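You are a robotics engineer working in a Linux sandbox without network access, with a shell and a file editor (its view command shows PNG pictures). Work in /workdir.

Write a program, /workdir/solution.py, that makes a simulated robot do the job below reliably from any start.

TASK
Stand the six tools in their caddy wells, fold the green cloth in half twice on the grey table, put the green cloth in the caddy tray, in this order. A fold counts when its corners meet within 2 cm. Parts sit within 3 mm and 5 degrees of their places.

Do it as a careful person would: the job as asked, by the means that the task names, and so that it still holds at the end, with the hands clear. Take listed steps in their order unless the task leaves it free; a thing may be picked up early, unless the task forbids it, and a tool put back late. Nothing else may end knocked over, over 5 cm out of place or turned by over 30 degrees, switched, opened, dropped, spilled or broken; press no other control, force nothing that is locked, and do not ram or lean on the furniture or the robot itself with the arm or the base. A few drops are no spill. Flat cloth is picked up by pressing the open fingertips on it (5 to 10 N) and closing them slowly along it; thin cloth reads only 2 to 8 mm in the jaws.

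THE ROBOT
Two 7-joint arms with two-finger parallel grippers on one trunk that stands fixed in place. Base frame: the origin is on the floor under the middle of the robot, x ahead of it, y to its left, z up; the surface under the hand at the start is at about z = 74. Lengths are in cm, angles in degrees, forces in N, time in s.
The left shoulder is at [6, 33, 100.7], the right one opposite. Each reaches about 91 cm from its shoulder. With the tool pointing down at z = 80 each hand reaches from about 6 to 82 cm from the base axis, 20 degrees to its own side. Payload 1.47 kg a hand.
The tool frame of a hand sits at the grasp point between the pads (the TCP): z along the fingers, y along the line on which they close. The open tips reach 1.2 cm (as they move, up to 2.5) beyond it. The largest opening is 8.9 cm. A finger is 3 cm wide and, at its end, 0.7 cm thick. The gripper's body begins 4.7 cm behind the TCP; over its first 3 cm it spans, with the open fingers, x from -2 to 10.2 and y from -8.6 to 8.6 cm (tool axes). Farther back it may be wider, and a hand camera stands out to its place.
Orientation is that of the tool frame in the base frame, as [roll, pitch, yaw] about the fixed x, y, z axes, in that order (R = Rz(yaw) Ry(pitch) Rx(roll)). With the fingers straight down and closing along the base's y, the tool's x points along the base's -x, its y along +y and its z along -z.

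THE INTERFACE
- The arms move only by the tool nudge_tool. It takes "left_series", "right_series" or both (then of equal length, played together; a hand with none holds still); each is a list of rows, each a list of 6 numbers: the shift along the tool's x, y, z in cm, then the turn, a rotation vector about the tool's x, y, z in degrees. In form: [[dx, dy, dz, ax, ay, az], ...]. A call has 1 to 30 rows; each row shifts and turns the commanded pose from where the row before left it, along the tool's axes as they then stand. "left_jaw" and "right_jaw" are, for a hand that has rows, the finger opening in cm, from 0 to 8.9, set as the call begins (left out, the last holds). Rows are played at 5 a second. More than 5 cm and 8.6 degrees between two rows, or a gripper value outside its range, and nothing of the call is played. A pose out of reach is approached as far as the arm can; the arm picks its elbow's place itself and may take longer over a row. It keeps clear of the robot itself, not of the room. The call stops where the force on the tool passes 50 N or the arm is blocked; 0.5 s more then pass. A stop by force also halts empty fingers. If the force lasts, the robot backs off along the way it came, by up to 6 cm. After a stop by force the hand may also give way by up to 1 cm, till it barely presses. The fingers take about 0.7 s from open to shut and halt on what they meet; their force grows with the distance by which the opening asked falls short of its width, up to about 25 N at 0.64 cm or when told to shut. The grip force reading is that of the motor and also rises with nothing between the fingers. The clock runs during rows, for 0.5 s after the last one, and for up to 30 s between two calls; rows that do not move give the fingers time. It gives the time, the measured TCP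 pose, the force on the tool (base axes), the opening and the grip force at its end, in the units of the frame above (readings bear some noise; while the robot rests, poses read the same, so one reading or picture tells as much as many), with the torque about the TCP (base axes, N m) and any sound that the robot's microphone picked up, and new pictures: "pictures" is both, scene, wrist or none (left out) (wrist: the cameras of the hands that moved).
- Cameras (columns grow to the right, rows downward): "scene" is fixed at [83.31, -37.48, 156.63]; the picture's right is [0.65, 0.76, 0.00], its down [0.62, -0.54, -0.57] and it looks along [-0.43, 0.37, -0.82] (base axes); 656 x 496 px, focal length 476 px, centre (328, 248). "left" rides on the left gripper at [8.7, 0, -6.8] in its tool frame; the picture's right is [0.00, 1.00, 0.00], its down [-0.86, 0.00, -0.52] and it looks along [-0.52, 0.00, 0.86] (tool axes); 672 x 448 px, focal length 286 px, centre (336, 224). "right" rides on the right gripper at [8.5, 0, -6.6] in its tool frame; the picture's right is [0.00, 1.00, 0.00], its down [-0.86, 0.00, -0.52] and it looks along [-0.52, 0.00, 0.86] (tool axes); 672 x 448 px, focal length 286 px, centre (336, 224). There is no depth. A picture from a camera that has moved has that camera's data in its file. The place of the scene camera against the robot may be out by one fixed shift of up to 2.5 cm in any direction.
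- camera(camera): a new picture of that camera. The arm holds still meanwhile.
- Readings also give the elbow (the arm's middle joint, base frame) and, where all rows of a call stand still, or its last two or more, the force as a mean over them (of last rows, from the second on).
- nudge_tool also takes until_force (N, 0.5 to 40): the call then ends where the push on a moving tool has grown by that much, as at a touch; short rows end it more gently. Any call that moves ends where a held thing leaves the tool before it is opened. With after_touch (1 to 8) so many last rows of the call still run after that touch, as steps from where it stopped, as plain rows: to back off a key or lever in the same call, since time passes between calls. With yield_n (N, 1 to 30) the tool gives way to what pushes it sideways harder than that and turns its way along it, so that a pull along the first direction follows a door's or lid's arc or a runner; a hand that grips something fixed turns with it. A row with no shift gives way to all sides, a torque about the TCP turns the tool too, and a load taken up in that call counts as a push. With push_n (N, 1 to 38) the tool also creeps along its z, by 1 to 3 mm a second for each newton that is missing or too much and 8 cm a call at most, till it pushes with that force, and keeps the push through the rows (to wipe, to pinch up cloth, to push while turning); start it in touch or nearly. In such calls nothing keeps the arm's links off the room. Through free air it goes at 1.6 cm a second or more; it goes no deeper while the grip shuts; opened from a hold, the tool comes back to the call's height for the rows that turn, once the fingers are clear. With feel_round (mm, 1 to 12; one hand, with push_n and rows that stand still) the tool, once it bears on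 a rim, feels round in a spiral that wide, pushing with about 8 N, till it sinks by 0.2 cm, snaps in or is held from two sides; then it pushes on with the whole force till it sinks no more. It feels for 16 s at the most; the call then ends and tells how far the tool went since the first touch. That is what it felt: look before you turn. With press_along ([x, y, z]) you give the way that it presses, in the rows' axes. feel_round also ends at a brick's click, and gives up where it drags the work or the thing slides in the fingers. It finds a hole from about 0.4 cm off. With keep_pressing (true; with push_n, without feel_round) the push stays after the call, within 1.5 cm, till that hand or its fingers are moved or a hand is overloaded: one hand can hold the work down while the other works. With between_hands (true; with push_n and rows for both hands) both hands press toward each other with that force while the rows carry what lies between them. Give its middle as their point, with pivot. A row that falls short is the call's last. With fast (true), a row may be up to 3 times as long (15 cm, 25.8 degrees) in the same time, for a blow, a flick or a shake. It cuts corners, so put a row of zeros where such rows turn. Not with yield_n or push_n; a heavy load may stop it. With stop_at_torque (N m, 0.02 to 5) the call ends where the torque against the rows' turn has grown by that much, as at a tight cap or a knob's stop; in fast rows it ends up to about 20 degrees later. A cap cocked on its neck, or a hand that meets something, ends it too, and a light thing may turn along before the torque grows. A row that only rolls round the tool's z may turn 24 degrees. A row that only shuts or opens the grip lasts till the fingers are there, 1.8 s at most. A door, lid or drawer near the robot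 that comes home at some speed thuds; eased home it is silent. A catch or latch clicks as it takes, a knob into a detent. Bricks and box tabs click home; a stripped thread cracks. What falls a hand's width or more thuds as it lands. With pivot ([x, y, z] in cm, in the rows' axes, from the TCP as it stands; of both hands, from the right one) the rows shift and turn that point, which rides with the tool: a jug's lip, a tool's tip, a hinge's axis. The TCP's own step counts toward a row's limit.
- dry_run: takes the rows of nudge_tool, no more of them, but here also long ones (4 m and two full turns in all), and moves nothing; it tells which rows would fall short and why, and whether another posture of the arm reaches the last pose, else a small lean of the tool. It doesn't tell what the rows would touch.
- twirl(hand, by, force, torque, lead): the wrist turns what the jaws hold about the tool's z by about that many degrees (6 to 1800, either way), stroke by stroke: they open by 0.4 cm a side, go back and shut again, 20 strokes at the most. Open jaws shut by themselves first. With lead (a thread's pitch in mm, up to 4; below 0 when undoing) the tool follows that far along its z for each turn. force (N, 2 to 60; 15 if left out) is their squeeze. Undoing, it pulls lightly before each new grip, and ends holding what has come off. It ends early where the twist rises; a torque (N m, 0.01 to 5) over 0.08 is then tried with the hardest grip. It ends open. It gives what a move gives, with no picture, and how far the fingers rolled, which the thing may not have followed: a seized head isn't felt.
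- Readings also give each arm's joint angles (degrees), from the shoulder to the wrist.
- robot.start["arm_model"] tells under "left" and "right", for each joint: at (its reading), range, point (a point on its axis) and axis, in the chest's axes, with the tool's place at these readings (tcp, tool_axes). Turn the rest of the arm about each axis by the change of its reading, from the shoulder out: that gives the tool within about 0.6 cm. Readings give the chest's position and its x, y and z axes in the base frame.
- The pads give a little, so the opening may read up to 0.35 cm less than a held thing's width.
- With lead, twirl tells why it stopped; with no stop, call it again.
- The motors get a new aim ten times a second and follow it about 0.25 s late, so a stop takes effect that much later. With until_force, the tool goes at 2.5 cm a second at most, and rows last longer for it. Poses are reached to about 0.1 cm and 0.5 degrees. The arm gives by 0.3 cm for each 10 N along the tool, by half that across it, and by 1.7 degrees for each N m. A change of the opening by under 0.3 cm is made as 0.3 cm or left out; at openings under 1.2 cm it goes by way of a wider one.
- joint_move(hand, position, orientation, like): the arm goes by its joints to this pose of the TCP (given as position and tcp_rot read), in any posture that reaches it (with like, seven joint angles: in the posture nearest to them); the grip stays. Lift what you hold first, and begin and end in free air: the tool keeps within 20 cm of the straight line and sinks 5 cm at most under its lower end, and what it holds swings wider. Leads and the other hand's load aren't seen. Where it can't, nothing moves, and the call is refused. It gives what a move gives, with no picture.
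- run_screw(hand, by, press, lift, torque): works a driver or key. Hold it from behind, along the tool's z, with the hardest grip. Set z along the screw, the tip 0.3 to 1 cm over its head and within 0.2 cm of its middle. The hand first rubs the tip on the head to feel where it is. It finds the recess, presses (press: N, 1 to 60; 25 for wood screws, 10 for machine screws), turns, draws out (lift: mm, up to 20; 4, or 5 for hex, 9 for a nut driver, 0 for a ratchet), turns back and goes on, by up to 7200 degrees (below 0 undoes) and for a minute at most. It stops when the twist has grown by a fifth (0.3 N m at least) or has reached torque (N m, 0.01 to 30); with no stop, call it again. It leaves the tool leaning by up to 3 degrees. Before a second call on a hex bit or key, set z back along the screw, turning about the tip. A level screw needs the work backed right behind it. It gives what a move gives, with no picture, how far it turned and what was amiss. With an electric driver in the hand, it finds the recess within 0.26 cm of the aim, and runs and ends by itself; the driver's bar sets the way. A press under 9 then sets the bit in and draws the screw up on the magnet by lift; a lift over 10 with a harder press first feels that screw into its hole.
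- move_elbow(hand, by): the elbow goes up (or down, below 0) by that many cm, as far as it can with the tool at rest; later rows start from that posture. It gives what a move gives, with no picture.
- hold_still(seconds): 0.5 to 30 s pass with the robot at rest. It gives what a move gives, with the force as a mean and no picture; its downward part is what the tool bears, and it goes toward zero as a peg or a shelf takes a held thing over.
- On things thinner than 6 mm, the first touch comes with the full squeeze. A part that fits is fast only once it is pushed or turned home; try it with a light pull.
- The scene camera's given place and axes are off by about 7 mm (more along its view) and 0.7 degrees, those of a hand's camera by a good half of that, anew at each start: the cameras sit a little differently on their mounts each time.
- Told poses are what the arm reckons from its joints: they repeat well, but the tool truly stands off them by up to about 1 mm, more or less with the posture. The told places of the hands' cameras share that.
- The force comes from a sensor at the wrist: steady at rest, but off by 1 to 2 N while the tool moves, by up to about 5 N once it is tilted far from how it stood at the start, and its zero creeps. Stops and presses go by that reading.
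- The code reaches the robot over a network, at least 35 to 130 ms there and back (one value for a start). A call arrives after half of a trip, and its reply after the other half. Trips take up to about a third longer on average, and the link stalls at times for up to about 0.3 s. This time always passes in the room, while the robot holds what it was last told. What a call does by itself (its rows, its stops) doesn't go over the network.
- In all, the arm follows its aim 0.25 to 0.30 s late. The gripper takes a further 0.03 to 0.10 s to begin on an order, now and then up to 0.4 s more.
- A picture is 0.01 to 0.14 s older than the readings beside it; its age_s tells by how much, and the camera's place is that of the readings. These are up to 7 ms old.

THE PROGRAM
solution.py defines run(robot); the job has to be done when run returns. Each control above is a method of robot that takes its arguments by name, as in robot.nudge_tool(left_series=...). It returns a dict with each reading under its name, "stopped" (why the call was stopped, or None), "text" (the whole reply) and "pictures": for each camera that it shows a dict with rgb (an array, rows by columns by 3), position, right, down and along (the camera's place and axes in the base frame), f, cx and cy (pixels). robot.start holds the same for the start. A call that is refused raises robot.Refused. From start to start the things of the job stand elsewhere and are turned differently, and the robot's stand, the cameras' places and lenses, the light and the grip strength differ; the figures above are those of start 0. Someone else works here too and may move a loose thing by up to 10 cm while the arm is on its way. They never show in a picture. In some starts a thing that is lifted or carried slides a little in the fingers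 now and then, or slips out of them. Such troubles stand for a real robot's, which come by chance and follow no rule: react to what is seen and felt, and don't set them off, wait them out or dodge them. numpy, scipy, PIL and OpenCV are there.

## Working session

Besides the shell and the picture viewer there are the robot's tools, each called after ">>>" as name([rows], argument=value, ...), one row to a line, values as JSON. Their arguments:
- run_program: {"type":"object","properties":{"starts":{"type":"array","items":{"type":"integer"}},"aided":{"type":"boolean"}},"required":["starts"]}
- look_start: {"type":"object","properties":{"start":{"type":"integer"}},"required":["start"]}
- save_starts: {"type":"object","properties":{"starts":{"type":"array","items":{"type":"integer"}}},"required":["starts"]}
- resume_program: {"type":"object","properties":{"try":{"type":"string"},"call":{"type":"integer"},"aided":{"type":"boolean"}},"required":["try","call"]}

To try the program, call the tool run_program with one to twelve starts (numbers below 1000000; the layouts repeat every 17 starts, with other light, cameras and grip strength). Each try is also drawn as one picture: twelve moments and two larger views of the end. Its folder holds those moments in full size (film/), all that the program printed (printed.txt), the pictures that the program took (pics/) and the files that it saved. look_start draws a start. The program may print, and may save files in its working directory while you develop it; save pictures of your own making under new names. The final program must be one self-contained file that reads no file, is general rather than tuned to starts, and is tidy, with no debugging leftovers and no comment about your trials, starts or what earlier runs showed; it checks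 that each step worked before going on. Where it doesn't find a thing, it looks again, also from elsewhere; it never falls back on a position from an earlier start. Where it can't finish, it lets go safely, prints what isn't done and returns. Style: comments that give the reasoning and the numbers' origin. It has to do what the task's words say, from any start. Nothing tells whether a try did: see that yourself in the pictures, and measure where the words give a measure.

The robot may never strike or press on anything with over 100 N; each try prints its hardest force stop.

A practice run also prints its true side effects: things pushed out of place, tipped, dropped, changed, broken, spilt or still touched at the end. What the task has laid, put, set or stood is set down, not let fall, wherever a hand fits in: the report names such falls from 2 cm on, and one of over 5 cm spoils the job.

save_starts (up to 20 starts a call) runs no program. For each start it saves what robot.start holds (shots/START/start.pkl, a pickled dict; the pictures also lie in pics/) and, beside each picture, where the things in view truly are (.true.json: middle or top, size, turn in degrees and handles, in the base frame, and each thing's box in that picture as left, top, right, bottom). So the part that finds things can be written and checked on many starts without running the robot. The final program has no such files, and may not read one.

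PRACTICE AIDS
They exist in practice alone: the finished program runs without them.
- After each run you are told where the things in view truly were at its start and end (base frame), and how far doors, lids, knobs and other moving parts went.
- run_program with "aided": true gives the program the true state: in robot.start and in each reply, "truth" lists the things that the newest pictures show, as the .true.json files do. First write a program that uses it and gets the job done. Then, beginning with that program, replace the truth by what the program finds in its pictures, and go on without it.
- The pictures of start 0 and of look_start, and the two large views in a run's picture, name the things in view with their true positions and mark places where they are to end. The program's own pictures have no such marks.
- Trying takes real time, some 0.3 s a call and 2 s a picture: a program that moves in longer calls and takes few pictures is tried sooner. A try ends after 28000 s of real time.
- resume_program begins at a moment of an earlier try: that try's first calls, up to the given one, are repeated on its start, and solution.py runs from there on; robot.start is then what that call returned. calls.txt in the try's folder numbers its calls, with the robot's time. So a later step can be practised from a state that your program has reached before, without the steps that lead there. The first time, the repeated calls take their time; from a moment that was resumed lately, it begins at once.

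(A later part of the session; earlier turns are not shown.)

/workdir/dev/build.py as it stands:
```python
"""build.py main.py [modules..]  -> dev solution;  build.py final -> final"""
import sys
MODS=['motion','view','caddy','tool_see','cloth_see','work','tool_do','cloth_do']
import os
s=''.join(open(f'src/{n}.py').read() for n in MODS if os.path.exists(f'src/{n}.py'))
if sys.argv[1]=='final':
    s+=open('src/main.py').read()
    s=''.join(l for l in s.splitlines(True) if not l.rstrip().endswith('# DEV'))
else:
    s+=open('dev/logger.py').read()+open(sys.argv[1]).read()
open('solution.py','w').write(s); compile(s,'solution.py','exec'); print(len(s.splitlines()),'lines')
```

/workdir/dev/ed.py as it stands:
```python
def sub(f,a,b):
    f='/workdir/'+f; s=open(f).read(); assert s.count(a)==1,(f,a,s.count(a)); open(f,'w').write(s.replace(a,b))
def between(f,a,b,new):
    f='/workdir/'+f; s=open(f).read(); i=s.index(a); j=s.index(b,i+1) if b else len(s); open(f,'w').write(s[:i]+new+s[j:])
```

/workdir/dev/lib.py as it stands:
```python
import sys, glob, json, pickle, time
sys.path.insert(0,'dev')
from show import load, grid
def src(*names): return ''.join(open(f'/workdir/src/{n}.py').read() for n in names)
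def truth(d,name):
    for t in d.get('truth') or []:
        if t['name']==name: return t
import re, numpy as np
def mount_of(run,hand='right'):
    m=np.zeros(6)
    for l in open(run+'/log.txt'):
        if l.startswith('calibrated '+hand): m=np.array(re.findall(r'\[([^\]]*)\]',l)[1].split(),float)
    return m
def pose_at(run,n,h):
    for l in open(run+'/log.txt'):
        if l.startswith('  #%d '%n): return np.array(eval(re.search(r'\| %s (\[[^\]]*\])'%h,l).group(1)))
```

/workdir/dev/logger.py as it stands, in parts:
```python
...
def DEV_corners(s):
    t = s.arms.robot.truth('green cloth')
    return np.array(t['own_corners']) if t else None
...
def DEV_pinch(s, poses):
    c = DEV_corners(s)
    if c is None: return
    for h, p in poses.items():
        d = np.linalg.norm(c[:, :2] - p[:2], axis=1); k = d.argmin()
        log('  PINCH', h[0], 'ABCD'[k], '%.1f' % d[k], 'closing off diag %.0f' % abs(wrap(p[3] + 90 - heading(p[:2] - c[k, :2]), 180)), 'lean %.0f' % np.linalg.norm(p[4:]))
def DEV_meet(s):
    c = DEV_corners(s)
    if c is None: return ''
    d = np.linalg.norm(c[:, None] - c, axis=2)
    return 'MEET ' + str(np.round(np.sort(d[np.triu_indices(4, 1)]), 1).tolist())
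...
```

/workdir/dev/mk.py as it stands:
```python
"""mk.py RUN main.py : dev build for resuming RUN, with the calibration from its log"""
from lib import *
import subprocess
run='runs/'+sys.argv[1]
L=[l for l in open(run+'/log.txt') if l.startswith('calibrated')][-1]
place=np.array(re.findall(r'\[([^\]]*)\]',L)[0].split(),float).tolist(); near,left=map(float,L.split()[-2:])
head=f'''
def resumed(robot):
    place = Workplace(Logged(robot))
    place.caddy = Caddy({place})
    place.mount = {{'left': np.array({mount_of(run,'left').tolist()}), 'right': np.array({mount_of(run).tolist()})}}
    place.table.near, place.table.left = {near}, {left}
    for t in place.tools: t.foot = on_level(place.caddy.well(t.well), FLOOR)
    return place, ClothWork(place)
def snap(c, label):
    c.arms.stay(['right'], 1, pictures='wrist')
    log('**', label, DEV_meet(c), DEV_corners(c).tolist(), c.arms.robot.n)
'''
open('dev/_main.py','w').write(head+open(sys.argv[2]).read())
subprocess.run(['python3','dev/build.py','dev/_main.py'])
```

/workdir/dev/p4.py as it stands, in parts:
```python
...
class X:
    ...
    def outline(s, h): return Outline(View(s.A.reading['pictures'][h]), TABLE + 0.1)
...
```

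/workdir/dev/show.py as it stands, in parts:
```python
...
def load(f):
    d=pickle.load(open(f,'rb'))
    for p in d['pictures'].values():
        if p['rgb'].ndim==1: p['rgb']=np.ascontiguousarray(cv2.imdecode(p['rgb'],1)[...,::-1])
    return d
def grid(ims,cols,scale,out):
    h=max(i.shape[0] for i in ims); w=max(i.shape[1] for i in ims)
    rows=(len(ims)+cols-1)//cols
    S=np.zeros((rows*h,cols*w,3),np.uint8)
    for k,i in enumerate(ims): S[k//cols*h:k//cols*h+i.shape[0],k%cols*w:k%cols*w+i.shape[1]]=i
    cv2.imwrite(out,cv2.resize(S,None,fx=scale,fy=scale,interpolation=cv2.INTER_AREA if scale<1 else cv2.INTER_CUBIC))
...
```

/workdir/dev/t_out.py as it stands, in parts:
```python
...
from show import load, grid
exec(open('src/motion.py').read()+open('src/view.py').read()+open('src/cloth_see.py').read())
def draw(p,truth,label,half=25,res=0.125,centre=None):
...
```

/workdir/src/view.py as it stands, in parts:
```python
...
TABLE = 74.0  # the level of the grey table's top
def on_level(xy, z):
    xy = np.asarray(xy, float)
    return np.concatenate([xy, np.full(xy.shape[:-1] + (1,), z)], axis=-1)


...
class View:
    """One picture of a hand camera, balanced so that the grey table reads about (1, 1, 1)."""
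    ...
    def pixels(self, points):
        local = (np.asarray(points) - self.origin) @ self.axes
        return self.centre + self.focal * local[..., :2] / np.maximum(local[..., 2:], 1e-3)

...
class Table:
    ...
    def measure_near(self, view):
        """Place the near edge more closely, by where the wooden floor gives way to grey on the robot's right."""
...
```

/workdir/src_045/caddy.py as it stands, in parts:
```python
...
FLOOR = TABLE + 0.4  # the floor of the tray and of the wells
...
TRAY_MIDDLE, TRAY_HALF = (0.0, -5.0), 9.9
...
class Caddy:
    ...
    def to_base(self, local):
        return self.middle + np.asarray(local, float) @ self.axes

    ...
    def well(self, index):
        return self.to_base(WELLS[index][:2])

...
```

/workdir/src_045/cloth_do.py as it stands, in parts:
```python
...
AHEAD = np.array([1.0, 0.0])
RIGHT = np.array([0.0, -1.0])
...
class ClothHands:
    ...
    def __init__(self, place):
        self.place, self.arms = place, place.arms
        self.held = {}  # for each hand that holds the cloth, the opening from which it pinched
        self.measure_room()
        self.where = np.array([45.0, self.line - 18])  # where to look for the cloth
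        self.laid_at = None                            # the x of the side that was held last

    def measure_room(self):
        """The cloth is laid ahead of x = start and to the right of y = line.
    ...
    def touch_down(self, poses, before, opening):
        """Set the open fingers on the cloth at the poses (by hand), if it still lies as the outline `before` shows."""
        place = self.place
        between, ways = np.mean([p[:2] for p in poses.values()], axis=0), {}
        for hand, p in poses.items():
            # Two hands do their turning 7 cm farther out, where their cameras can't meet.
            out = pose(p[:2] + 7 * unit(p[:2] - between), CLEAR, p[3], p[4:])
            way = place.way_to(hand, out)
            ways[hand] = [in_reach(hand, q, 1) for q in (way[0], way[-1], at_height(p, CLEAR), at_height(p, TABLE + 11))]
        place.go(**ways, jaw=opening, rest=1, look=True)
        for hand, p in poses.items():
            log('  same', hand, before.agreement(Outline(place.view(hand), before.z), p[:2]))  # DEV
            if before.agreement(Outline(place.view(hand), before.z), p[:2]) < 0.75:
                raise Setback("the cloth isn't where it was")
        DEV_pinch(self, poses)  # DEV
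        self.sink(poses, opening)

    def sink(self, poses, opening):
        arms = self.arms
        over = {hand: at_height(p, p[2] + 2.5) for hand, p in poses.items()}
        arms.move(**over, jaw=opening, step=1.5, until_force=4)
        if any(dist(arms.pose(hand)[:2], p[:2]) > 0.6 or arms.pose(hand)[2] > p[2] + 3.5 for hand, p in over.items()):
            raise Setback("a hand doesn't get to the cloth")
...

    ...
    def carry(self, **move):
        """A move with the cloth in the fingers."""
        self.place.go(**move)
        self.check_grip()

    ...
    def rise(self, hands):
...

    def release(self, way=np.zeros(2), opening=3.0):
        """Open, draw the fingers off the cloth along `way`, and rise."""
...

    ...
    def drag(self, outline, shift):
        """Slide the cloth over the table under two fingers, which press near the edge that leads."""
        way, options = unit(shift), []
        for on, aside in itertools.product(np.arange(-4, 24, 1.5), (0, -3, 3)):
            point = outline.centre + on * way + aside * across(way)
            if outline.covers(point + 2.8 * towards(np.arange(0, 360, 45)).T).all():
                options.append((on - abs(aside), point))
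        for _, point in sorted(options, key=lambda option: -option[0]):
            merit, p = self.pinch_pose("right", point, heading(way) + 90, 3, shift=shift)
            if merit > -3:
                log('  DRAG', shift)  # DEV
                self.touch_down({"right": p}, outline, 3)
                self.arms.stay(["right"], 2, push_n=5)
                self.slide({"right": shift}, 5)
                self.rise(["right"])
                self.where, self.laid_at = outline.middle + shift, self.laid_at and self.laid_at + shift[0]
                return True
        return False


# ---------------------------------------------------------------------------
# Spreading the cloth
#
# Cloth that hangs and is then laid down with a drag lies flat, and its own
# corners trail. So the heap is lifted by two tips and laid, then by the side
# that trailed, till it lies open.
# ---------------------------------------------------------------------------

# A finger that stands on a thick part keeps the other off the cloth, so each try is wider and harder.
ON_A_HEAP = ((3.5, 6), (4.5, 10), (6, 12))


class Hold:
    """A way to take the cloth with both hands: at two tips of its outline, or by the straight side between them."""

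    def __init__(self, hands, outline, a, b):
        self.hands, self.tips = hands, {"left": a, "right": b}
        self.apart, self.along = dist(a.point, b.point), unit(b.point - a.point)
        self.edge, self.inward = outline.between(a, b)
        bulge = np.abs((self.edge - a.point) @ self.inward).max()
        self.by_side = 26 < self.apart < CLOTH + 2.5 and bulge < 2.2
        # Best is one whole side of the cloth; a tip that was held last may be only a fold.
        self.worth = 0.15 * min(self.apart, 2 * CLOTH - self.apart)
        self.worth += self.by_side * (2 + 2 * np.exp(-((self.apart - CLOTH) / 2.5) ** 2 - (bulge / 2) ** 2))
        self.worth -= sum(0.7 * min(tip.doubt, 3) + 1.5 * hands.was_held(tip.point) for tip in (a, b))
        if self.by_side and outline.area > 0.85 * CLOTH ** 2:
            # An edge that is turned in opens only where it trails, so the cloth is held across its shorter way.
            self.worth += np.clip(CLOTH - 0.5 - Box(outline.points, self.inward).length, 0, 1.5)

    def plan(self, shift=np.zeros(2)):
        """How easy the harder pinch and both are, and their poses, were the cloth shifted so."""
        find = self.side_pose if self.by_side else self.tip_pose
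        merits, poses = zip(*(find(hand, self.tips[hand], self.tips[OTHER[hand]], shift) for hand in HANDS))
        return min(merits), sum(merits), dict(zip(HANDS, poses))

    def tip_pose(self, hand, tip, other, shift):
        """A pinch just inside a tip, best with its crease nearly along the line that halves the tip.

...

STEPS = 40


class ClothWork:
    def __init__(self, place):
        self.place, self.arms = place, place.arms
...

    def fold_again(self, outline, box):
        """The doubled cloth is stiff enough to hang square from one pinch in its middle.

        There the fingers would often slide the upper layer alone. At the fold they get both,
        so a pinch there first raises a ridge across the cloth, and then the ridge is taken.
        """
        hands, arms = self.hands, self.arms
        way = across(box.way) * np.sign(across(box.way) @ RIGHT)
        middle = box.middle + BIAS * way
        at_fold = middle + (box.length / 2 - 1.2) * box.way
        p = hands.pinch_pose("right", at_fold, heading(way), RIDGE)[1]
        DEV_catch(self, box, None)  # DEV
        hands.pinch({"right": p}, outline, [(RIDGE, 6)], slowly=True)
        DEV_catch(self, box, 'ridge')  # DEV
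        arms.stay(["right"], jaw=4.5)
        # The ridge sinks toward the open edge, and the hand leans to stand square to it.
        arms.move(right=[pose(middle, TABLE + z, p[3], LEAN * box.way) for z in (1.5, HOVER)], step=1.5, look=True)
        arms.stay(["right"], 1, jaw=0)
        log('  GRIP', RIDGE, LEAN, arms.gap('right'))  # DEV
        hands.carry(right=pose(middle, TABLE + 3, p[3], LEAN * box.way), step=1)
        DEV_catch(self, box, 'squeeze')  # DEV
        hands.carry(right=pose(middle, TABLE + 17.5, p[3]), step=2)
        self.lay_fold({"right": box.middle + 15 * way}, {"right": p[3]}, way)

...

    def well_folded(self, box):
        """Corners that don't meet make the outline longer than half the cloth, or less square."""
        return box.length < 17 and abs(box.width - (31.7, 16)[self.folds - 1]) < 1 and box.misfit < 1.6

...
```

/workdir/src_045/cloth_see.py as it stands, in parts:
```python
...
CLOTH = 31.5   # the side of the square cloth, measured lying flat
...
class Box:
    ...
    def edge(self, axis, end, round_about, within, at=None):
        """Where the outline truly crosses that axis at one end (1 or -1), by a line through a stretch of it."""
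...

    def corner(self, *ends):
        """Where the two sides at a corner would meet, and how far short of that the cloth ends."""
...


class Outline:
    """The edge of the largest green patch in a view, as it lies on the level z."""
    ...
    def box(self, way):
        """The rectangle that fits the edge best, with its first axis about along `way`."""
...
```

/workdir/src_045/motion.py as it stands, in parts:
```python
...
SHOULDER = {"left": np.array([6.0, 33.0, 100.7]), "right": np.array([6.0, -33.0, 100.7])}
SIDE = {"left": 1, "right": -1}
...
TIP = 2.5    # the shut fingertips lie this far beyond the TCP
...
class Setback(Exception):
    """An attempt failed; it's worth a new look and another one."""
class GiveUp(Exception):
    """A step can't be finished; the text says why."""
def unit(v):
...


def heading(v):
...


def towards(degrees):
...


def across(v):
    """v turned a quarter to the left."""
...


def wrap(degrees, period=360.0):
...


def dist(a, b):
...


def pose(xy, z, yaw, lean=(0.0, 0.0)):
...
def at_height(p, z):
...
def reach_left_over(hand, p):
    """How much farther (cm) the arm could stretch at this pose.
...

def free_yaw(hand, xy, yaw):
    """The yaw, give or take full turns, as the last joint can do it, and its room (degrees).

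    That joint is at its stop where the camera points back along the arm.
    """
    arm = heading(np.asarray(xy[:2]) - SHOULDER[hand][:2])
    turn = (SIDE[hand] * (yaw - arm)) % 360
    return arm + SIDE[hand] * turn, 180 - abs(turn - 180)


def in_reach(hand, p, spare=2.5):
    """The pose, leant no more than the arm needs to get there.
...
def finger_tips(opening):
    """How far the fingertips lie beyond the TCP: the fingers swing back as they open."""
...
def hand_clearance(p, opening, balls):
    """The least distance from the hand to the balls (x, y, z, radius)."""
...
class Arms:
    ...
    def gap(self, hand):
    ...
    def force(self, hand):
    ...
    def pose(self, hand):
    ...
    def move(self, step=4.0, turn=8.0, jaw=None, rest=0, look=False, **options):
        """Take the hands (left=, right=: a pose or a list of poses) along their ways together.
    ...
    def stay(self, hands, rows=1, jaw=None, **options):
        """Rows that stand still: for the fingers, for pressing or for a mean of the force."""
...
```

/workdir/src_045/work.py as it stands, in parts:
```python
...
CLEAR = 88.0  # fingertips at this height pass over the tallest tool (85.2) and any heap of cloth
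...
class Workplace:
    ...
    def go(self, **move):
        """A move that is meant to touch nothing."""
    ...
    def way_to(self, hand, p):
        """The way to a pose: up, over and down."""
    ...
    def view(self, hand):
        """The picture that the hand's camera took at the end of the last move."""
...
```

```bash
cd /workdir && cat > dev/_t.py <<'E'
from lib import *
import cv2
np.set_printoptions(precision=2, suppress=True)
log=print
exec(src('motion','view'))
ims=[]
for n in (11,14):
    d=load(f'runs/045_start0/r{n:03d}.pkl'); v=View(d['pictures']['right'],mount_of('runs/037_start0'))
    im=np.ascontiguousarray(np.clip(d['pictures']['right']['rgb'][...,::-1]*1.6,0,255).astype(np.uint8)); im=cv2.resize(im,None,fx=2,fy=2)
    for x,c in ((23.2,(0,0,255)),(24,(255,0,0))):
        for p in v.pixels(on_level([(x,y) for y in np.arange(-62,-30,1.0)],TABLE)): cv2.circle(im,tuple((2*p+.5).astype(int)),1,c,-1)
    ims.append(im[:,500:1200]); print(v.origin)
grid(ims,2,1,'viz/a.png')
print([t for t in d['truth'] if 'table' in t['name']])
for s in range(17):
    t=json.load(open(glob.glob(f'shots/{s}/pics/*scene*.true.json')[0])); t=t if isinstance(t,list) else t.get('things',t)
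    print(s,[{k:v for k,v in x.items() if k not in('name','box')} for x in t if 'table' in x['name']])
E
python3 dev/_t.py
```

```text
[ 16.29 -67.85  81.34]
[ 15.23 -67.88  79.45]
[{'name': 'grey table', 'top': [63.5, -37.2, 74.0], 'size': [131.6, 79.0], 'yaw': -90.0}]
0 [{'top': [63.5, -37.2, 74.0], 'size': [131.6, 79.0], 'yaw': -90.0}]
1 [{'top': [58.5, -47.2, 74.0], 'size': [131.6, 79.0], 'yaw': -90.0}]
2 [{'top': [58.5, -42.2, 74.0], 'size': [131.6, 79.0], 'yaw': -90.0}]
3 [{'top': [58.5, -42.2, 74.0], 'size': [131.6, 79.0], 'yaw': -90.0}]
4 [{'top': [63.5, -52.2, 74.0], 'size': [131.6, 79.0], 'yaw': -90.0}]
5 [{'top': [58.5, -42.2, 74.0], 'size': [131.6, 79.0], 'yaw': -90.0}]
6 [{'top': [63.5, -42.2, 74.0], 'size': [131.6, 79.0], 'yaw': -90.0}]
7 [{'top': [58.5, -32.2, 74.0], 'size': [131.6, 79.0], 'yaw': -90.0}]
8 [{'top': [58.5, -47.2, 74.0], 'size': [131.6, 79.0], 'yaw': -90.0}]
9 [{'top': [58.5, -47.2, 74.0], 'size': [131.6, 79.0], 'yaw': -90.0}]
10 [{'top': [58.5, -42.2, 74.0], 'size': [131.6, 79.0], 'yaw': -90.0}]
11 [{'top': [58.5, -42.2, 74.0], 'size': [131.6, 79.0], 'yaw': -90.0}]
12 [{'top': [63.5, -42.2, 74.0], 'size': [131.6, 79.0], 'yaw': -90.0}]
13 [{'top': [58.5, -42.2, 74.0], 'size': [131.6, 79.0], 'yaw': -90.0}]
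14 [{'top': [63.5, -37.2, 74.0], 'size': [131.6, 79.0], 'yaw': -90.0}]
15 [{'top': [58.5, -32.2, 74.0], 'size': [131.6, 79.0], 'yaw': -90.0}]
16 [{'top': [63.5, -37.2, 74.0], 'size': [131.6, 79.0], 'yaw': -90.0}]
```

View /workdir/viz/a.png

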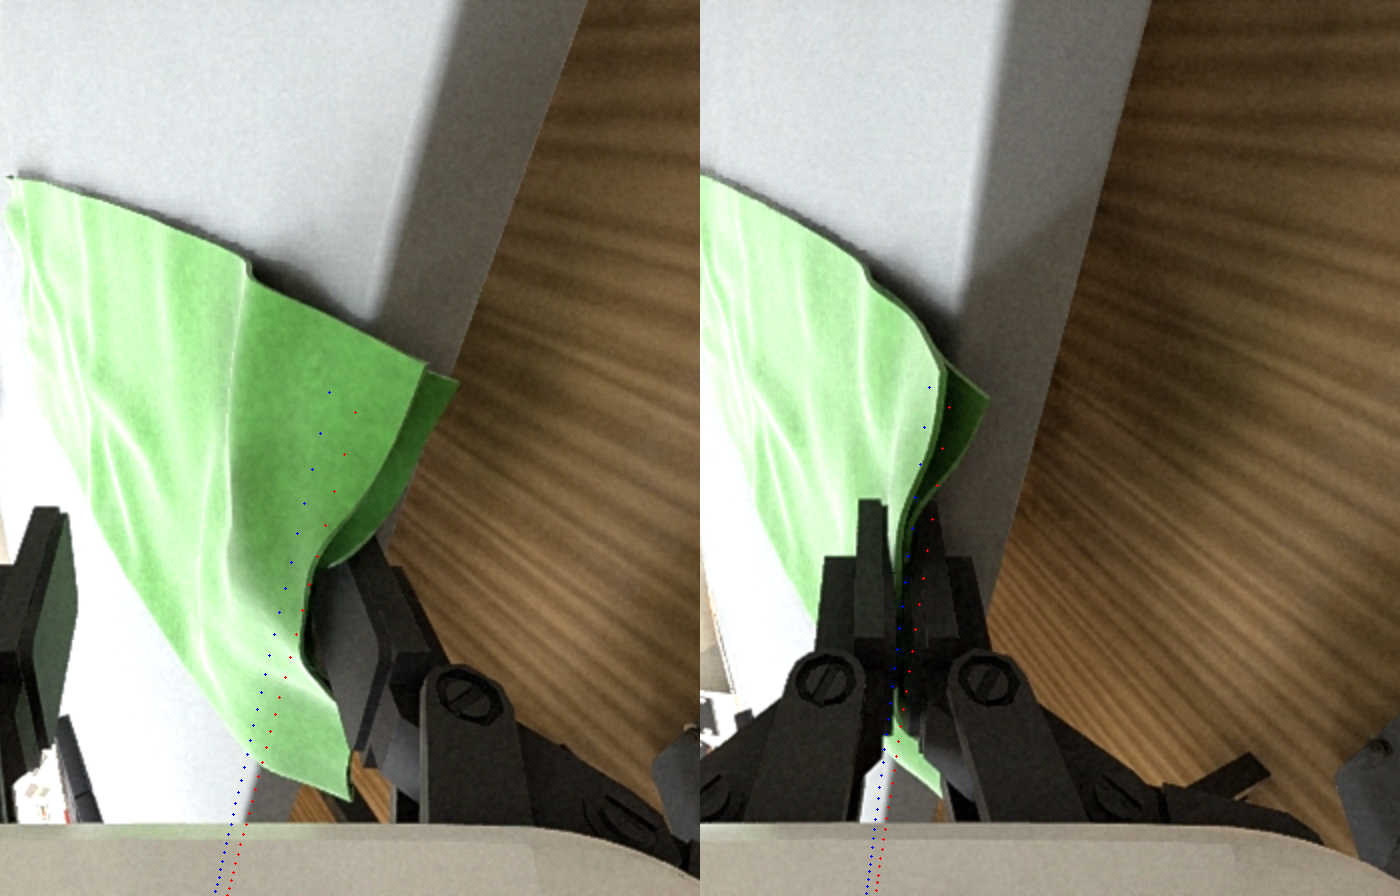

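```bash
cd /workdir && python3 - <<'E'
import sys; sys.path.insert(0,'dev')
from ed import *
f='src/cloth_do.py'
sub(f,'''        for hand, p in poses.items():
            log('  same', hand, before.agreement(Outline(place.view(hand), before.z), p[:2]))  # DEV
            if before.agreement(Outline(place.view(hand), before.z), p[:2]) < 0.75:
                raise Setback("the cloth isn't where it was")
        DEV_pinch(self, poses)  # DEV
        self.sink(poses, opening)
''','''        for hand, p in poses.items():
            self.check_unmoved(hand, before, p[:2])
        DEV_pinch(self, poses)  # DEV
        self.sink(poses, opening)

    def check_unmoved(self, hand, before, point):
        agreement = before.agreement(Outline(self.place.view(hand), before.z), point)
        log('  same', hand, agreement)  # DEV
        if agreement < 0.75:
            raise Setback("the cloth isn't where it was")
''')
sub(f,'''        return False


# ---------------------------------------------------------------------------
# Spreading the cloth''','''        return False

    def tow(self, outline, way, points, turns):
        """Slide the folded cloth under the right hand from the first point through the others, turned so far at each.

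        Cloth grips cloth better than it does the table, so the layers go as one.
        """
        def room(yaw):
            return min(yaw_room("right", point, yaw + turn) for point, turn in zip(points, turns))

        yaw = max(heading(way) + 90 * np.arange(-7, 4), key=room)
        self.touch_down({"right": in_reach("right", pose(points[0], TABLE, yaw), 1)}, outline, 4)
        self.arms.stay(["right"], push_n=4)
        z = self.arms.pose("right")[2]
        self.arms.move(right=[pose(point, z, yaw + turn) for point, turn in zip(points[1:], turns[1:])],
                       step=1.2, turn=5, push_n=4)
        self.rise(["right"])

    def take_overhang(self, outline, point, way, layers):
        """Grip by its faces what hangs over the table's edge, with the fingertips at the point and facing `way`.

        The lower finger comes up from under the drooping cloth, and then stays put while the other one closes.
        Returns the hand's yaw, at which its camera keeps off the robot's platform.
        """
        arms, place = self.arms, self.place
        yaw = free_yaw("right", point + 15 * way, heading(way) + 90)[0]

        def lower_tip_at(on, z, opening=7.0, lean=65):
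            along, up = towards(lean - 90), towards(lean)
            on, z = np.array([on, z]) + opening / 2 * up + (TIP - finger_tips(opening)) * along
            return pose(point + on * way, TABLE + z, yaw, lean * way)

        place.go(right=place.way_to("right", lower_tip_at(4, 14, lean=10)), jaw=7, rest=1, look=True)
        self.check_unmoved("right", outline, point + 5 * way)
        place.go(right=[lower_tip_at(-2.5, 8, lean=40), lower_tip_at(-5.5, 1.5)], step=3)
        if not arms.move(right=[lower_tip_at(-5.5, -3.8), lower_tip_at(0, -3.8), lower_tip_at(0, 0)],
                         step=1.2, until_force=4, look=FILM):
            arms.move(right=[arms.pose("right") - pose(5 * way, 0, 0), lower_tip_at(-5.5, 8, lean=40)], step=2)
            self.gap_to_edge += 0.25
            raise Setback("a finger met the table's edge")
        for opening in (5, 3.2, 1.5, 0):
            arms.move(right=lower_tip_at(0, 0.1, opening), jaw=opening, step=1.2, look=FILM and opening < 1)
        log('** gripped', layers, arms.gap("right"), arms.robot.n)  # DEV
        if not 0.09 * layers < arms.gap("right") < 0.3 * layers:
            arms.move(right=lower_tip_at(0, 0.1, 3), jaw=3, step=1.2)
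            arms.move(right=[lower_tip_at(-5, 1, 3), lower_tip_at(-5, 10, 3, 20)], step=2)
            raise Setback("the fingers didn't get all layers flat")
        self.held = {"right": 3.0}
        return yaw


# ---------------------------------------------------------------------------
# Spreading the cloth''')
sub(f,'''        self.laid_at = None                            # the x of the side that was held last
''','''        self.laid_at = None                            # the x of the side that was held last
        self.gap_to_edge = 0.35                        # the table's edge is seen to about 0.3 cm
''')
between(f,'    def fold_again(self, outline, box):','    def well_folded','''    def at_edge(self, outline, end, inward, overhang):
        """Where to grip, if the cloth's `end` hangs about that far over the table's edge, at the right place."""
        table = self.place.table
        table.measure_near(outline.view)
        point = end + inward * (table.near - self.hands.gap_to_edge - end[0]) / max(inward[0], 0.1)
        log('  at edge', table.near - end[0], heading(inward), point)  # DEV
        if abs(table.near - end[0] - overhang) < 0.6 and abs(heading(inward)) < 12 and abs(point[1] - EDGE_Y) < 2.5:
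            return point
        return None

    def fold_again(self, outline, box):
        """Take one short side by its faces, near the corners, and carry it over onto the other."""
        hands, way = self.hands, -across(box.way)
        line = 5.5 - box.length / 2
        far = box.to_base((line, box.edge(1, -1, line, 4)))
        end = far - CLOTH * way  # reckoned from the other end, since an overhang droops
        point = self.at_edge(outline, end, way, 2.7)
        if point is None:
            # The far end trails, so the cloth turns a twentieth less than the hand.
            turn = -wrap(heading(way))
            goal = np.array([self.place.table.near - 2.7 + 7, EDGE_Y + 1])
            hands.tow(outline, way, [end + 7 * way + box.way, goal], [0, 1.05 * turn])
            hands.where, self.fold_way = goal + (9, 1), -RIGHT
            return
        DEV_order(self, box, way)  # DEV
        yaw = hands.take_overhang(outline, point, way, layers=2)
        # The fingertips go round the middle line, with 0.4 cm of slack for the bend there.
        middle, radius = far - CLOTH / 2 * way, CLOTH / 2 - dist(point, end) - 0.4
        arc = ((-0.9, 0.35, 45), (-0.55, 0.75, 15), (0, 0.97, -20), (0.5, 0.83, -40), (0.82, 0.52, -40), (1, 0.14, -40))
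        hands.carry(right=[pose(middle + on * radius * way, TABLE + z * radius, yaw, lean * way) for on, z, lean in arc],
                    step=2, rest=1)
        hands.release(4 * way, opening=2)
        hands.where, self.folds, self.fold_way = middle + CLOTH / 4 * way, 2, -way

    def tray_plan(self, hang):
        """The best way to lay the cloth, which hangs so deep by its four corners, along a diagonal of the tray.

        Its lower tip is drawn in over the rim, which turns that tip backward, and the hand ends by the wells.
        """
        hands, caddy, options = self.hands, self.place.caddy, []
        tray = caddy.to_base(TRAY_MIDDLE)
        # From where the tip is to lie: the distance, the height over the tray's floor and the share of the lean.
        path = ((-6, hang + 3.5, 0), (-5.5, hang + 0.6, 0), (0, hang + 0.3, 0), (4, hang - 0.8, 0.3),
                (9.5, hang - 5, 0.7), (hang - 4, 6.3, 1), (hang - 1.4, 2.4, 1))
        for side, turn, lean in itertools.product((45, 135), (0, 180), (30, 20, 10, 0)):
            way = towards(caddy.yaw + side)
            tip, yaw = tray - DIAGONAL / 2 * way, free_yaw("right", tray, heading(way) + 90 + turn)[0]
            poses = [in_reach("right", pose(tip + on * way, FLOOR + z, yaw, -share * lean * way), 1.5)
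                     for on, z, share in path]
            gone = poses[-1] + pose(2.5 * way, 0.3, 0)
            clearance = min(hand_clearance(p, 4, hands.balls) for p in (poses[-2], poses[-1], gone))
            merit = 6 * min(clearance, 0.7) + 0.1 * min(min(yaw_room("right", p, yaw) for p in poses), 30)
            merit -= 0.06 * (poses[-1][4:] @ way) + 0.1 * abs(poses[-1][4:] @ across(way))
            merit -= 0.03 * np.linalg.norm(poses[0][4:]) + sum(max(1 - reach_left_over("right", p), 0) for p in poses)
            options.append((merit, poses, way, clearance))
        merit, poses, way, clearance = max(options, key=lambda option: option[0])
        log('  tray plan', merit, clearance, poses[0], poses[-1], heading(way))  # DEV
        return poses, way

    def put_in_tray(self, outline, box):
        """Grip the four corners by their faces, so that they stay together, and lay the cloth in the tray."""
        place, hands = self.place, self.hands
        way = unit(box.way - across(box.way))  # from the corners to the cloth's former middle
        end = box.to_base(box.corner(1, -1)[0]) - DIAGONAL * way
        point = self.at_edge(outline, end, way, 3.8)
        if point is None:
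            # While it turns, its corners keep off the shirts that lie on the right.
            turn, goal = -wrap(heading(way)), np.array([place.table.near - 3.8 + 9.5, EDGE_Y])
            start = end + 9.5 * way
            via = (start + goal) / 2 - abs(turn) / 30 * RIGHT
            hands.tow(outline, box.way, [start, via, goal], [0, 0.45 * turn, turn])
            hands.where, self.fold_way = goal + (4, 0), towards(45)
            return
        hang = DIAGONAL - dist(point, end)
        poses, drawn = self.tray_plan(hang)
        place.go(left=place.way_to("left", FAR_PARKED))
        yaw = hands.take_overhang(outline, point, way, layers=4)
        high = CLEAR + hang
        lift = ((1.5, 4, 50), (5, 11, 25), (9, 18, 5), (12, 23, 0), (14, high - TABLE, 0))
        hands.carry(right=[pose(point + on * way, TABLE + z, yaw, lean * way) for on, z, lean in lift], step=2, look=FILM)
        over = in_reach("right", pose(poses[0], high, poses[0][3]), 1.5)
        via = in_reach("right", pose((40, -20), high, (yaw + over[3]) / 2))
        hands.carry(right=[via, over, poses[0]], step=2.5, turn=6, rest=4, look=FILM)
        for k, p in enumerate(poses[1:] * FILM):  # DEV
            hands.carry(right=p, step=1.5, look=True); log('** lay', DEV_meet(self), self.arms.robot.n)  # DEV
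        hands.carry(right=poses[-1:] if FILM else poses[1:], step=1.5, rest=1)
        hands.release(2.5 * drawn, opening=4)
        hands.where, self.fold_way = place.caddy.to_base(TRAY_MIDDLE), towards(heading(drawn) + 225)

''')
sub(f,'STEPS = 40\n','''STEPS = 40
DIAGONAL = 21.8  # of the twice folded cloth, whose bends take up 0.3 cm of each side
EDGE_Y = -55.5   # where the right hand gets under the table's edge: the robot's platform ends at y = -48
FAR_PARKED = pose((22, 62), 104, 150)
''')
sub('src/motion.py','''def free_yaw(hand, xy, yaw):
    """The yaw, give or take full turns, as the last joint can do it, and its room (degrees).

    That joint is at its stop where the camera points back along the arm.
    """
    arm = heading(np.asarray(xy[:2]) - SHOULDER[hand][:2])
    turn = (SIDE[hand] * (yaw - arm)) % 360
    return arm + SIDE[hand] * turn, 180 - abs(turn - 180)
''','''def middle_yaw(hand, xy):
    """The yaw at which the last joint is in the middle of its range: the camera points away along the arm."""
    return heading(np.asarray(xy[:2]) - SHOULDER[hand][:2]) + SIDE[hand] * 180


def yaw_room(hand, xy, yaw):
    """How many degrees the last joint is from its nearer stop."""
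    return 180 - abs(yaw - middle_yaw(hand, xy))


def free_yaw(hand, xy, yaw):
    """The yaw, give or take full turns, as the last joint can do it, and its room."""
    yaw = middle_yaw(hand, xy) + wrap(yaw - middle_yaw(hand, xy))
    return yaw, yaw_room(hand, xy, yaw)
''')
sub(f,'''        return box.length < 17 and abs(box.width - (31.7, 16)[self.folds - 1]) < 1 and box.misfit < 1.6''','''        return box.length < 17.5 and abs(box.width - (31.3, 16)[self.folds - 1]) < 1.5 and box.misfit < 2.2''')
E
cat >> dev/logger.py <<'E'
FILM = False; SWAY = 2; FOLD1 = (4.5, 8)
def DEV_order(c, box, u):
    C = DEV_corners(c)
    if C is None: return
    s = (C[:, :2] - box.middle) @ u; a, b = np.flatnonzero(s < 0), np.flatnonzero(s > 0)
    c.stack = [*a[np.argsort(C[a, 2])], *b[np.argsort(-C[b, 2])]]
E
cat > dev/_t.py <<'E'
from lib import *
np.set_printoptions(precision=1, suppress=True)
log=print
exec(src('motion','view','caddy','tool_see','cloth_see','work','tool_do','cloth_do'))
P=[(42.4,14.7,-91),(41.8,.4,52),(37.1,10.2,87),(44.4,4.2,94),(42.6,-3.4,-171),(39.7,1.5,-87),(46.1,8.6,122),(44.5,13.4,88),(44.7,8,91),(41.9,.1,152),(42.7,6.2,-78),(41.6,10,105),(41.1,4.7,11),(41.6,4.5,159),(44,12.6,-164),(41.9,16.7,-125),(45.8,12.6,-129)]
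class R: start={}
for p in P:
    place=Workplace(R()); place.caddy=Caddy(p); place.table.near=23.5; place.table.left=30
    for t in place.tools: t.foot=on_level(place.caddy.well(t.well),FLOOR)
    log=lambda *a:None
    c=ClothWork(place); log=print; c.tray_plan(18.3)
E
python3 dev/_t.py
```

```text
  tray plan 7.685204287995829 0.6808673813326382 [ 25.2   3.   96.2 -46.    0.    0. ] [ 41.7  19.   76.8 -46.   -7.2  -6.9] 44.0
  tray plan 7.685204287995839 0.68086738133264 [  62.5   -0.6   96.2 -263.    -0.    -0. ] [  39.8   -3.4   76.8 -263.     9.9    1.2] -173.00000000000003
  tray plan 7.68520428799583 0.6808673813326385 [  53.4   -2.6   96.2 -138.    -0.     0. ] [  38.1   14.4   76.8 -138.     6.7   -7.4] 132.0
  tray plan 7.685204287995822 0.6808673813326369 [  62.1   -6.5   96.2 -131.    -0.     0. ] [  44.9    8.5   76.8 -131.     7.5   -6.6] 139.0
  tray plan 7.685204287995827 0.6808673813326378 [ 51.8  15.2  96.2 -36.   -0.   -0. ] [ 38.3  -3.3  76.8 -36.    5.9   8.1] -126.0
  tray plan 7.685204287995823 0.6808673813326374 [ 23.4 -11.3  96.2 -42.    0.    0. ] [ 38.7   5.7  76.8 -42.   -6.7  -7.4] 48.00000000000001
  tray plan 7.3252042879958035 0.6808673813326331 [  66.8    7.4   96.2 -103.    10.     6.6] [  44.5   12.6   76.8 -103.     9.7   -2.2] 167.0
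  tray plan 7.685204287995825 0.6808673813326376 [  61.     0.9   96.2 -137.    -0.     0. ] [  45.4   17.6   76.8 -137.     6.8   -7.3] 133.0
  tray plan 7.68520428799583 0.6808673813326385 [  61.9   -3.7   96.2 -134.    -0.     0. ] [  45.4   12.3   76.8 -134.     7.2   -6.9] 136.0
  tray plan 7.685204287995817 0.6808673813326362 [  39.3   20.7   96.2 -163.     0.    -0. ] [  46.    -1.2   76.8 -163.    -2.9    9.6] -73.0
  tray plan 7.6852042879958 0.6808673813326334 [ 28.6  -9.   96.2 -33.    0.    0. ] [ 41.1  10.2  76.8 -33.   -5.4  -8.4] 57.00000000000001
  tray plan 7.6852042879958065 0.6808673813326345 [  61.1    2.8   96.2 -120.    -0.     0. ] [  41.2   14.3   76.8 -120.     8.7   -5. ] 150.0
  tray plan 7.6852042879957745 0.6808673813326291 [  32.6  -14.2   96.2 -214.     0.     0. ] [  45.4    4.8   76.8 -214.    -5.6   -8.3] 56.0
  tray plan 7.685204287995822 0.6808673813326369 [  36.5   24.6   96.2 -156.     0.    -0. ] [  45.8    3.7   76.8 -156.    -4.1    9.1] -66.00000000000003
  tray plan 7.685204287995797 0.6808673813326329 [  27.8   25.6   96.2 -119.     0.    -0. ] [  47.9   14.5   76.8 -119.    -8.7    4.8] -29.000000000000004
  tray plan 7.6852042879958065 0.6808673813326345 [ 21.2  16.6  96.2 -80.    0.    0. ] [ 43.7  20.6  76.8 -80.   -9.8  -1.7] 10.0
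  tray plan 7.685204287995816 0.680867381332636 [ 25.1  14.   96.2 -84.    0.    0. ] [ 47.9  16.4  76.8 -84.   -9.9  -1. ] 6.000000000000001
```

```bash
cd /workdir && cat > dev/r1.py <<'E'
def run(robot):
    global FILM
    FILM = True
    place, c = resumed(robot); c.folds, c.fold_way = 1, -AHEAD; c.hands.where = np.array([47, c.hands.line - 17])
    global STEPS; STEPS = 7
    try: c.run(); log('DONE')
    except (Setback, GiveUp) as e: log('SETBACK', e)
E
python3 dev/mk.py 037_start0 dev/r1.py
```

```text
1975 lines
```

>>> resume_program(try="037_start0", call=101, aided=true)

```text
start 0: the program ran to its end; ended at 496 s after 98 calls; force stops 0; side effects: none; picture: runs/046_start0/film.png
truly, at the start (base frame, cm): putty pot middle [41.5, 10.2, 76.9], turned -91.0 degrees; lens fluid bottle middle [42.1, 17.2, 77.4], turned -91.0 degrees; air blower middle [32.6, 14.3, 79.8], turned -91.0 degrees; red lens brush middle [32.2, 20.8, 78.8], turned -91.0 degrees; screen spray middle [33.0, 7.6, 79.5], turned -91.0 degrees; swab tube middle [41.2, 22.5, 78.5], turned -91.0 degrees; green cloth middle [52.0, -23.1, 75.6], its own corners [[56.9, -13.6, 74.1], [49.6, -18.9, 74.1], [45.6, -36.6, 74.1], [61.5, -19.9, 74.1]], 27% lying open; grey table top [63.5, -37.2, 74.0], turned -90.0 degrees; caddy tray top [37.4, 14.8, 74.4], turned -91.0 degrees; cleaning caddy middle [42.4, 14.7, 75.2], turned -91.0 degrees; thumb nut middle [51.3, 44.2, 83.6], turned -90.0 degrees; scrap tray middle [53.5, 35.5, 75.2], turned -90.0 degrees; battery cell middle [51.3, 47.1, 78.1], turned -90.0 degrees; contact lid middle [51.3, 50.5, 82.2], turned -90.0 degrees; cell frame middle [51.3, 50.5, 81.0], turned -90.0 degrees; scorched cell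 middle [51.3, 49.4, 78.1], turned -90.0 degrees
truly, at the end (base frame, cm): putty pot middle [41.5, 10.2, 76.9], turned -91.0 degrees; lens fluid bottle middle [42.1, 17.2, 77.4], turned -91.0 degrees; air blower middle [32.6, 14.3, 79.8], turned -91.0 degrees; red lens brush middle [32.2, 20.8, 78.8], turned -91.0 degrees; screen spray middle [33.0, 7.6, 79.5], turned -91.0 degrees; green cloth middle [48.9, -26.7, 74.2], its own corners [[64.6, -11.1, 74.4], [64.1, -42.5, 74.4], [33.4, -42.2, 74.9], [36.8, -14.0, 74.3]], 95% lying open; grey table top [63.5, -37.2, 74.0], turned -90.0 degrees; cleaning caddy middle [42.4, 14.7, 75.2], turned -91.0 degrees
```

```bash
cd /workdir; grep -vE '^  #|^      ' runs/046_start0/log.txt
```

```text
work area 28.5 -11
  corners [[-7.8, 15.7, 0.6], [-7.7, -15.7, 0.3], [-7.7, 15.9, 0.1], [-7.6, -15.6, 0.1]]
== fold1 504 [16.11 31.78  0.49] MEET [0.2, 0.5, 31.3, 31.4, 31.5, 31.6] [42.81  4.16] 1
  near 23.04658184261541 12 [23.03 23.05 23.15]
  at edge -25.17455712264522 90.5 [  50.45 -299.04]
  same right 1.0
  PINCH r B 9.4 closing off diag 42 lean 0
  corners [[-7.5, -14.8, 0.2], [-7.4, -14.9, 0.1], [-7.4, 16.2, -1.2], [-7.4, 14.6, -2.6]]
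== fold1 466 [16.   29.42  1.17] MEET [0.2, 2.1, 29.5, 29.6, 31.0, 31.1] [67.75 -4.06] 8
== spread 467 9
  hold 2.4 [ 51.31 -44.63] [ 22.77 -45.08] True 5.4 [ 4.5 28.5]
  hold 2.3 [ 51.64 -60.25] [ 21.1  -60.35] True 6.9 [ 4.5 30. ]
  hold 0.3 [ 51.31 -44.63] [ 21.1  -60.35] False 3.3 [ 4.5 30. ]
  DRAG [ 4.5 28.5]
  same right 0.9688581314878892
  PINCH r A 18.7 closing off diag 31 lean 0
== spread 503 17
  hold 7.9 [ 56.19 -16.88] [ 24.19 -17.29] True 7.9 None
  hold 5.3 [ 55.68 -32.38] [ 24.98 -33.18] True 7.3 None
  hold 3.3 [ 56.19 -16.88] [ 24.98 -33.18] False 3.4 None
  same left 1.0
  same right 1.0
  PINCH l A 15.3 closing off diag 75 lean 0
  PINCH r C 15.5 closing off diag 76 lean 0
  GRIP 3.2 6 0.15 0.2
  GRIP 4.2 8 0.53
STRETCH 21.195094969383145 0.48 0.2 -1 side
== spread 494 43
  hold 6.7 [ 41.01 -11.75] [ 41.47 -43.39] True 7.0 None
  hold 4.0 [ 26.25 -11.55] [ 26.27 -43.16] True 4.1 None
  hold 1.3 [ 26.25 -11.55] [ 41.47 -43.39] False 1.3 None
  same left 0.9446366782006921
  same right 0.9688581314878892
  PINCH l D 3.5 closing off diag 19 lean 0
  PINCH r C 4.0 closing off diag 11 lean 0
  GRIP 3.2 6 0.24 0.24
STRETCH 20.898201897534786 0.24 0.24 1 side
  ears A0.5/0.6 B0.2/0.2 C0.8/0.2 D1.5/0.4
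== spread 973 62
  square [-90.    31.58  31.52   2.83] in [[-0.3, -0.7, 0.2], [-0.5, -0.9, 0.1], [-0.5, 0.5, 0.5], [2.4, 2.5, 0.1]]
  hold 3.9 [ 32.94 -14.52] [ 32.83 -42.81] True 3.9 None
  hold 3.9 [ 64.1  -11.18] [ 64.17 -42.67] True 4.8 None
  hold 1.9 [ 64.17 -42.67] [ 32.83 -42.81] True 5.7 [-7.5 12. ]
  same left 0.9273356401384083
  same right 0.9757785467128027
  PINCH l D 3.2 closing off diag 37 lean 0
  PINCH r C 3.1 closing off diag 1 lean 0
  GRIP 3.2 6 0.24 0.41
STRETCH 19.851144187730103 0.24 0.15 -1 side
  ears A0.6/0.7 B0.3/0.4 C0.6/0.1 D2.0/0.5
== spread 960 81
  square [-88.    31.38  31.38   2.81] in [[-0.2, -0.2, 0.0], [-0.3, -0.4, 0.3], [-0.5, -0.0, 0.4], [3.4, 4.4, 0.0]]
  hold 6.7 [56.79 -9.24] [ 58.08 -40.17] True 6.7 None
  hold 2.5 [ 58.08 -40.17] [ 26.68 -41.64] True 5.8 [-1.5 10.5]
  hold 0.3 [ 26.32 -15.27] [ 26.68 -41.64] True -0.0 None
  same left 0.9238754325259516
  same right 1.0
  PINCH l A 3.6 closing off diag 15 lean 0
  PINCH r B 4.6 closing off diag 10 lean 0
  GRIP 3.2 6 0.48 0.24
STRETCH 20.889581187621744 0.24 0.24 1 side
SETBACK the cloth won't lie as it should
```

```bash
cd /workdir && grep -E '^  #|cloth' runs/046_start0/log.txt | sed -n 1,14p | cut -c1-220; S=700 python3 dev/crop.py 2 046_start0:8,9:r
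```

```text
  #1 nudge w2 t255.0 right_jaw=8.9  | r [40.93, -27.96, 103.95, -179.92, 17.9, -0.07] 3 F[0.2, 0.0, -0.4] g8.87 0.1 j7 44.2
      cloth [[53.1, -12.4, 74.3], [53.5, -43.8, 74.6], [53.4, -44.0, 74.1], [53.0, -12.5, 74.1]] 0.5 75.1
  #2 nudge w4 t257.4 right_jaw=4.0  | r [47.18, -36.89, 85.03, -179.7, 0.1, 0.1] 8 F[0.1, 0.1, -0.3] g4.05 0.1 j7 29.3
      cloth [[53.1, -12.4, 74.3], [53.5, -43.8, 74.6], [53.4, -44.0, 74.1], [53.0, -12.5, 74.1]] 0.5 75.1
  #3 nudge w8 t261.6 until_force=4 right_jaw=4.0  | r [47.15, -36.76, 76.51, -179.6, -0.2, -0.2] 6 F[0.1, 0.1, -0.3] g4.05 0.2 j7 34.5
  #4 nudge w12 t263.8 until_force=3 TOUCH | r [47.23, -36.77, 74.14, -179.5, 0.2, 0.1] 7 F[0.2, -0.3, 0.8] g4.05 0.8 j7 36.4
  #5 nudge w17 t264.7 push_n=4  | r [47.18, -36.81, 74.12, -179.5, 0.2, 0.2] 1 F[0.8, 0.5, 2.1] g4.05 0.2 j7 36.3
  #6 nudge w34 t269.9 push_n=4  | r [27.43, -54.5, 74.09, -274.5, -0.11, -0.09] 23 F[1.3, 0.8, 3.7] g4.05 0.4 j7 83.3
  #7 nudge w37 t271.2   | r [27.41, -54.53, 77.96, -274.5, -0.12, -0.19] 3 F[0.1, 0.2, -0.5] g4.05 0.0 j7 83.0
  #8 nudge w42 t275.7 right_jaw=8.9  | r [30.26, -53.53, 103.94, -179.92, 18.0, -0.07] 19 F[-0.1, 0.1, -0.5] g8.84 0.0 j7 1.0
      cloth [[51.8, -60.1, 74.2], [20.8, -60.8, 72.8], [22.4, -60.7, 71.4], [51.9, -60.0, 74.1]] 0.48 75.0
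  #9 nudge w45 t277.5 right_jaw=8.9  | r [30.29, -52.93, 112.05, -179.92, 18.0, -0.07] 5 F[0.0, 0.1, -0.5] g8.84 0.1 j7 0.8
      cloth [[51.8, -60.1, 74.2], [20.8, -60.8, 72.8], [22.4, -60.7, 71.4], [51.9, -60.0, 74.1]] 0.48 75.0
  #10 nudge w50 t282.1 right_jaw=3.0  | r [37.47, -47.91, 84.95, -279.2, -0.15, 0.33] 18 F[0.3, 0.3, -0.5] g2.99 0.2 j7 90.6
2
```

View /workdir/viz/a.png

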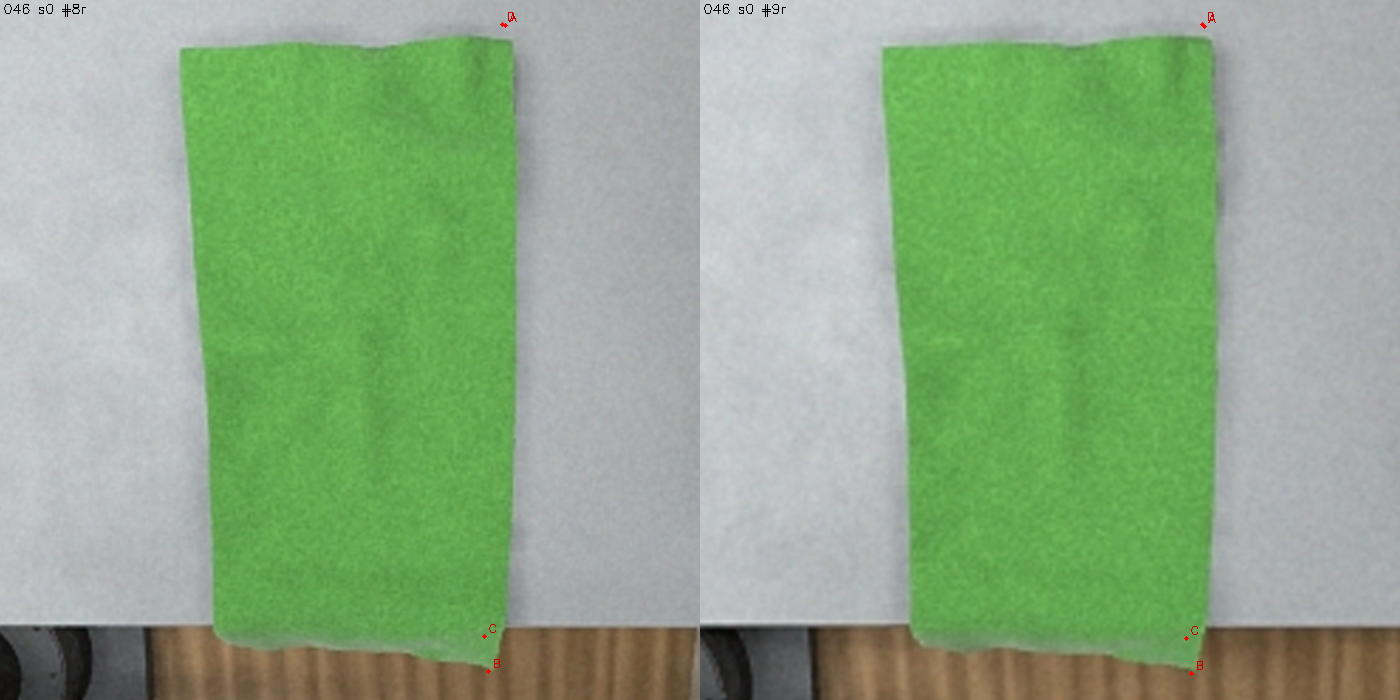

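```bash
cd /workdir && cp src_045/view.py src/view.py && python3 - <<'E'
import sys; sys.path.insert(0,'dev')
from ed import *
f='src/cloth_do.py'
sub(f,'''        self.gap_to_edge = 0.35                        # the table's edge is seen to about 0.3 cm
''','''        self.edge = None                               # the x of the table's near edge, once it has been felt
''')
sub(f,'''    def tow(self, outline, way''','''    def feel_edge(self):
        """Touch the table's near edge with the side of the shut fingers, 1.5 cm from their middle.

        It's rounded, so the camera places it to half a centimetre only.
        """
        place = self.place
        before = pose((place.table.near - 4.5, EDGE_Y), TABLE - 1.8, -180)
        way = [in_reach("right", p) for p in place.way_to("right", at_height(before, CLEAR))]
        place.go(right=way + [at_height(before, TABLE + 3)], jaw=0)
        place.go(right=before, step=1.5, until_force=4)
        if self.arms.move(right=before + pose((5, 0), 0, 0), step=0.3, until_force=2):
            raise Setback("I can't feel the table's edge")
        self.edge = self.arms.pose("right")[0] + 1.5
        log('** edge', self.edge, place.table.near, self.arms.force('right'))  # DEV
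        place.go(right=[before, at_height(before, TABLE + 5)], step=3)

    def tow(self, outline, way''')
sub(f,'''            self.gap_to_edge += 0.25
''','')
between(f,'    def at_edge(','    def fold_again','''    def at_edge(self, end, inward, overhang):
        """Where to grip, if the cloth's `end` hangs about that far over the table's edge, at the right place."""
        if self.hands.edge is None:
            self.hands.feel_edge()
        over = self.hands.edge - end[0]
        point = end + inward * (over - 0.45) / max(inward[0], 0.1)
        log('  at edge', over, heading(inward), point)  # DEV
        if abs(over - overhang) < 0.5 and abs(heading(inward)) < 12 and abs(point[1] - EDGE_Y) < 2.5:
            return point
        return None

''')
sub(f,'self.at_edge(outline, end, way, 2.7)','self.at_edge(end, way, 2.6)')
sub(f,'self.place.table.near - 2.7 + 7','hands.edge - 2.6 + 7')
sub(f,'self.at_edge(outline, end, way, 3.8)','self.at_edge(end, way, 3.8)')
sub(f,'place.table.near - 3.8 + 9.5','hands.edge - 3.8 + 9.5')
sub(f,'abs(box.width - (31.3, 16)[self.folds - 1]) < 1.5 and box.misfit < 2.2','abs(box.width - (30.5, 16)[self.folds - 1]) < 2.5 and box.misfit < 3.2')
sub('dev/r1.py','''    try: c.run()''','''    def stop(*a): raise GiveUp('deviation')
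    c.spreading.step = c.middle_line = c.hands.put_down = stop
    try: c.run()''')
E
python3 dev/mk.py 037_start0 dev/r1.py
```

```text
1978 lines
```

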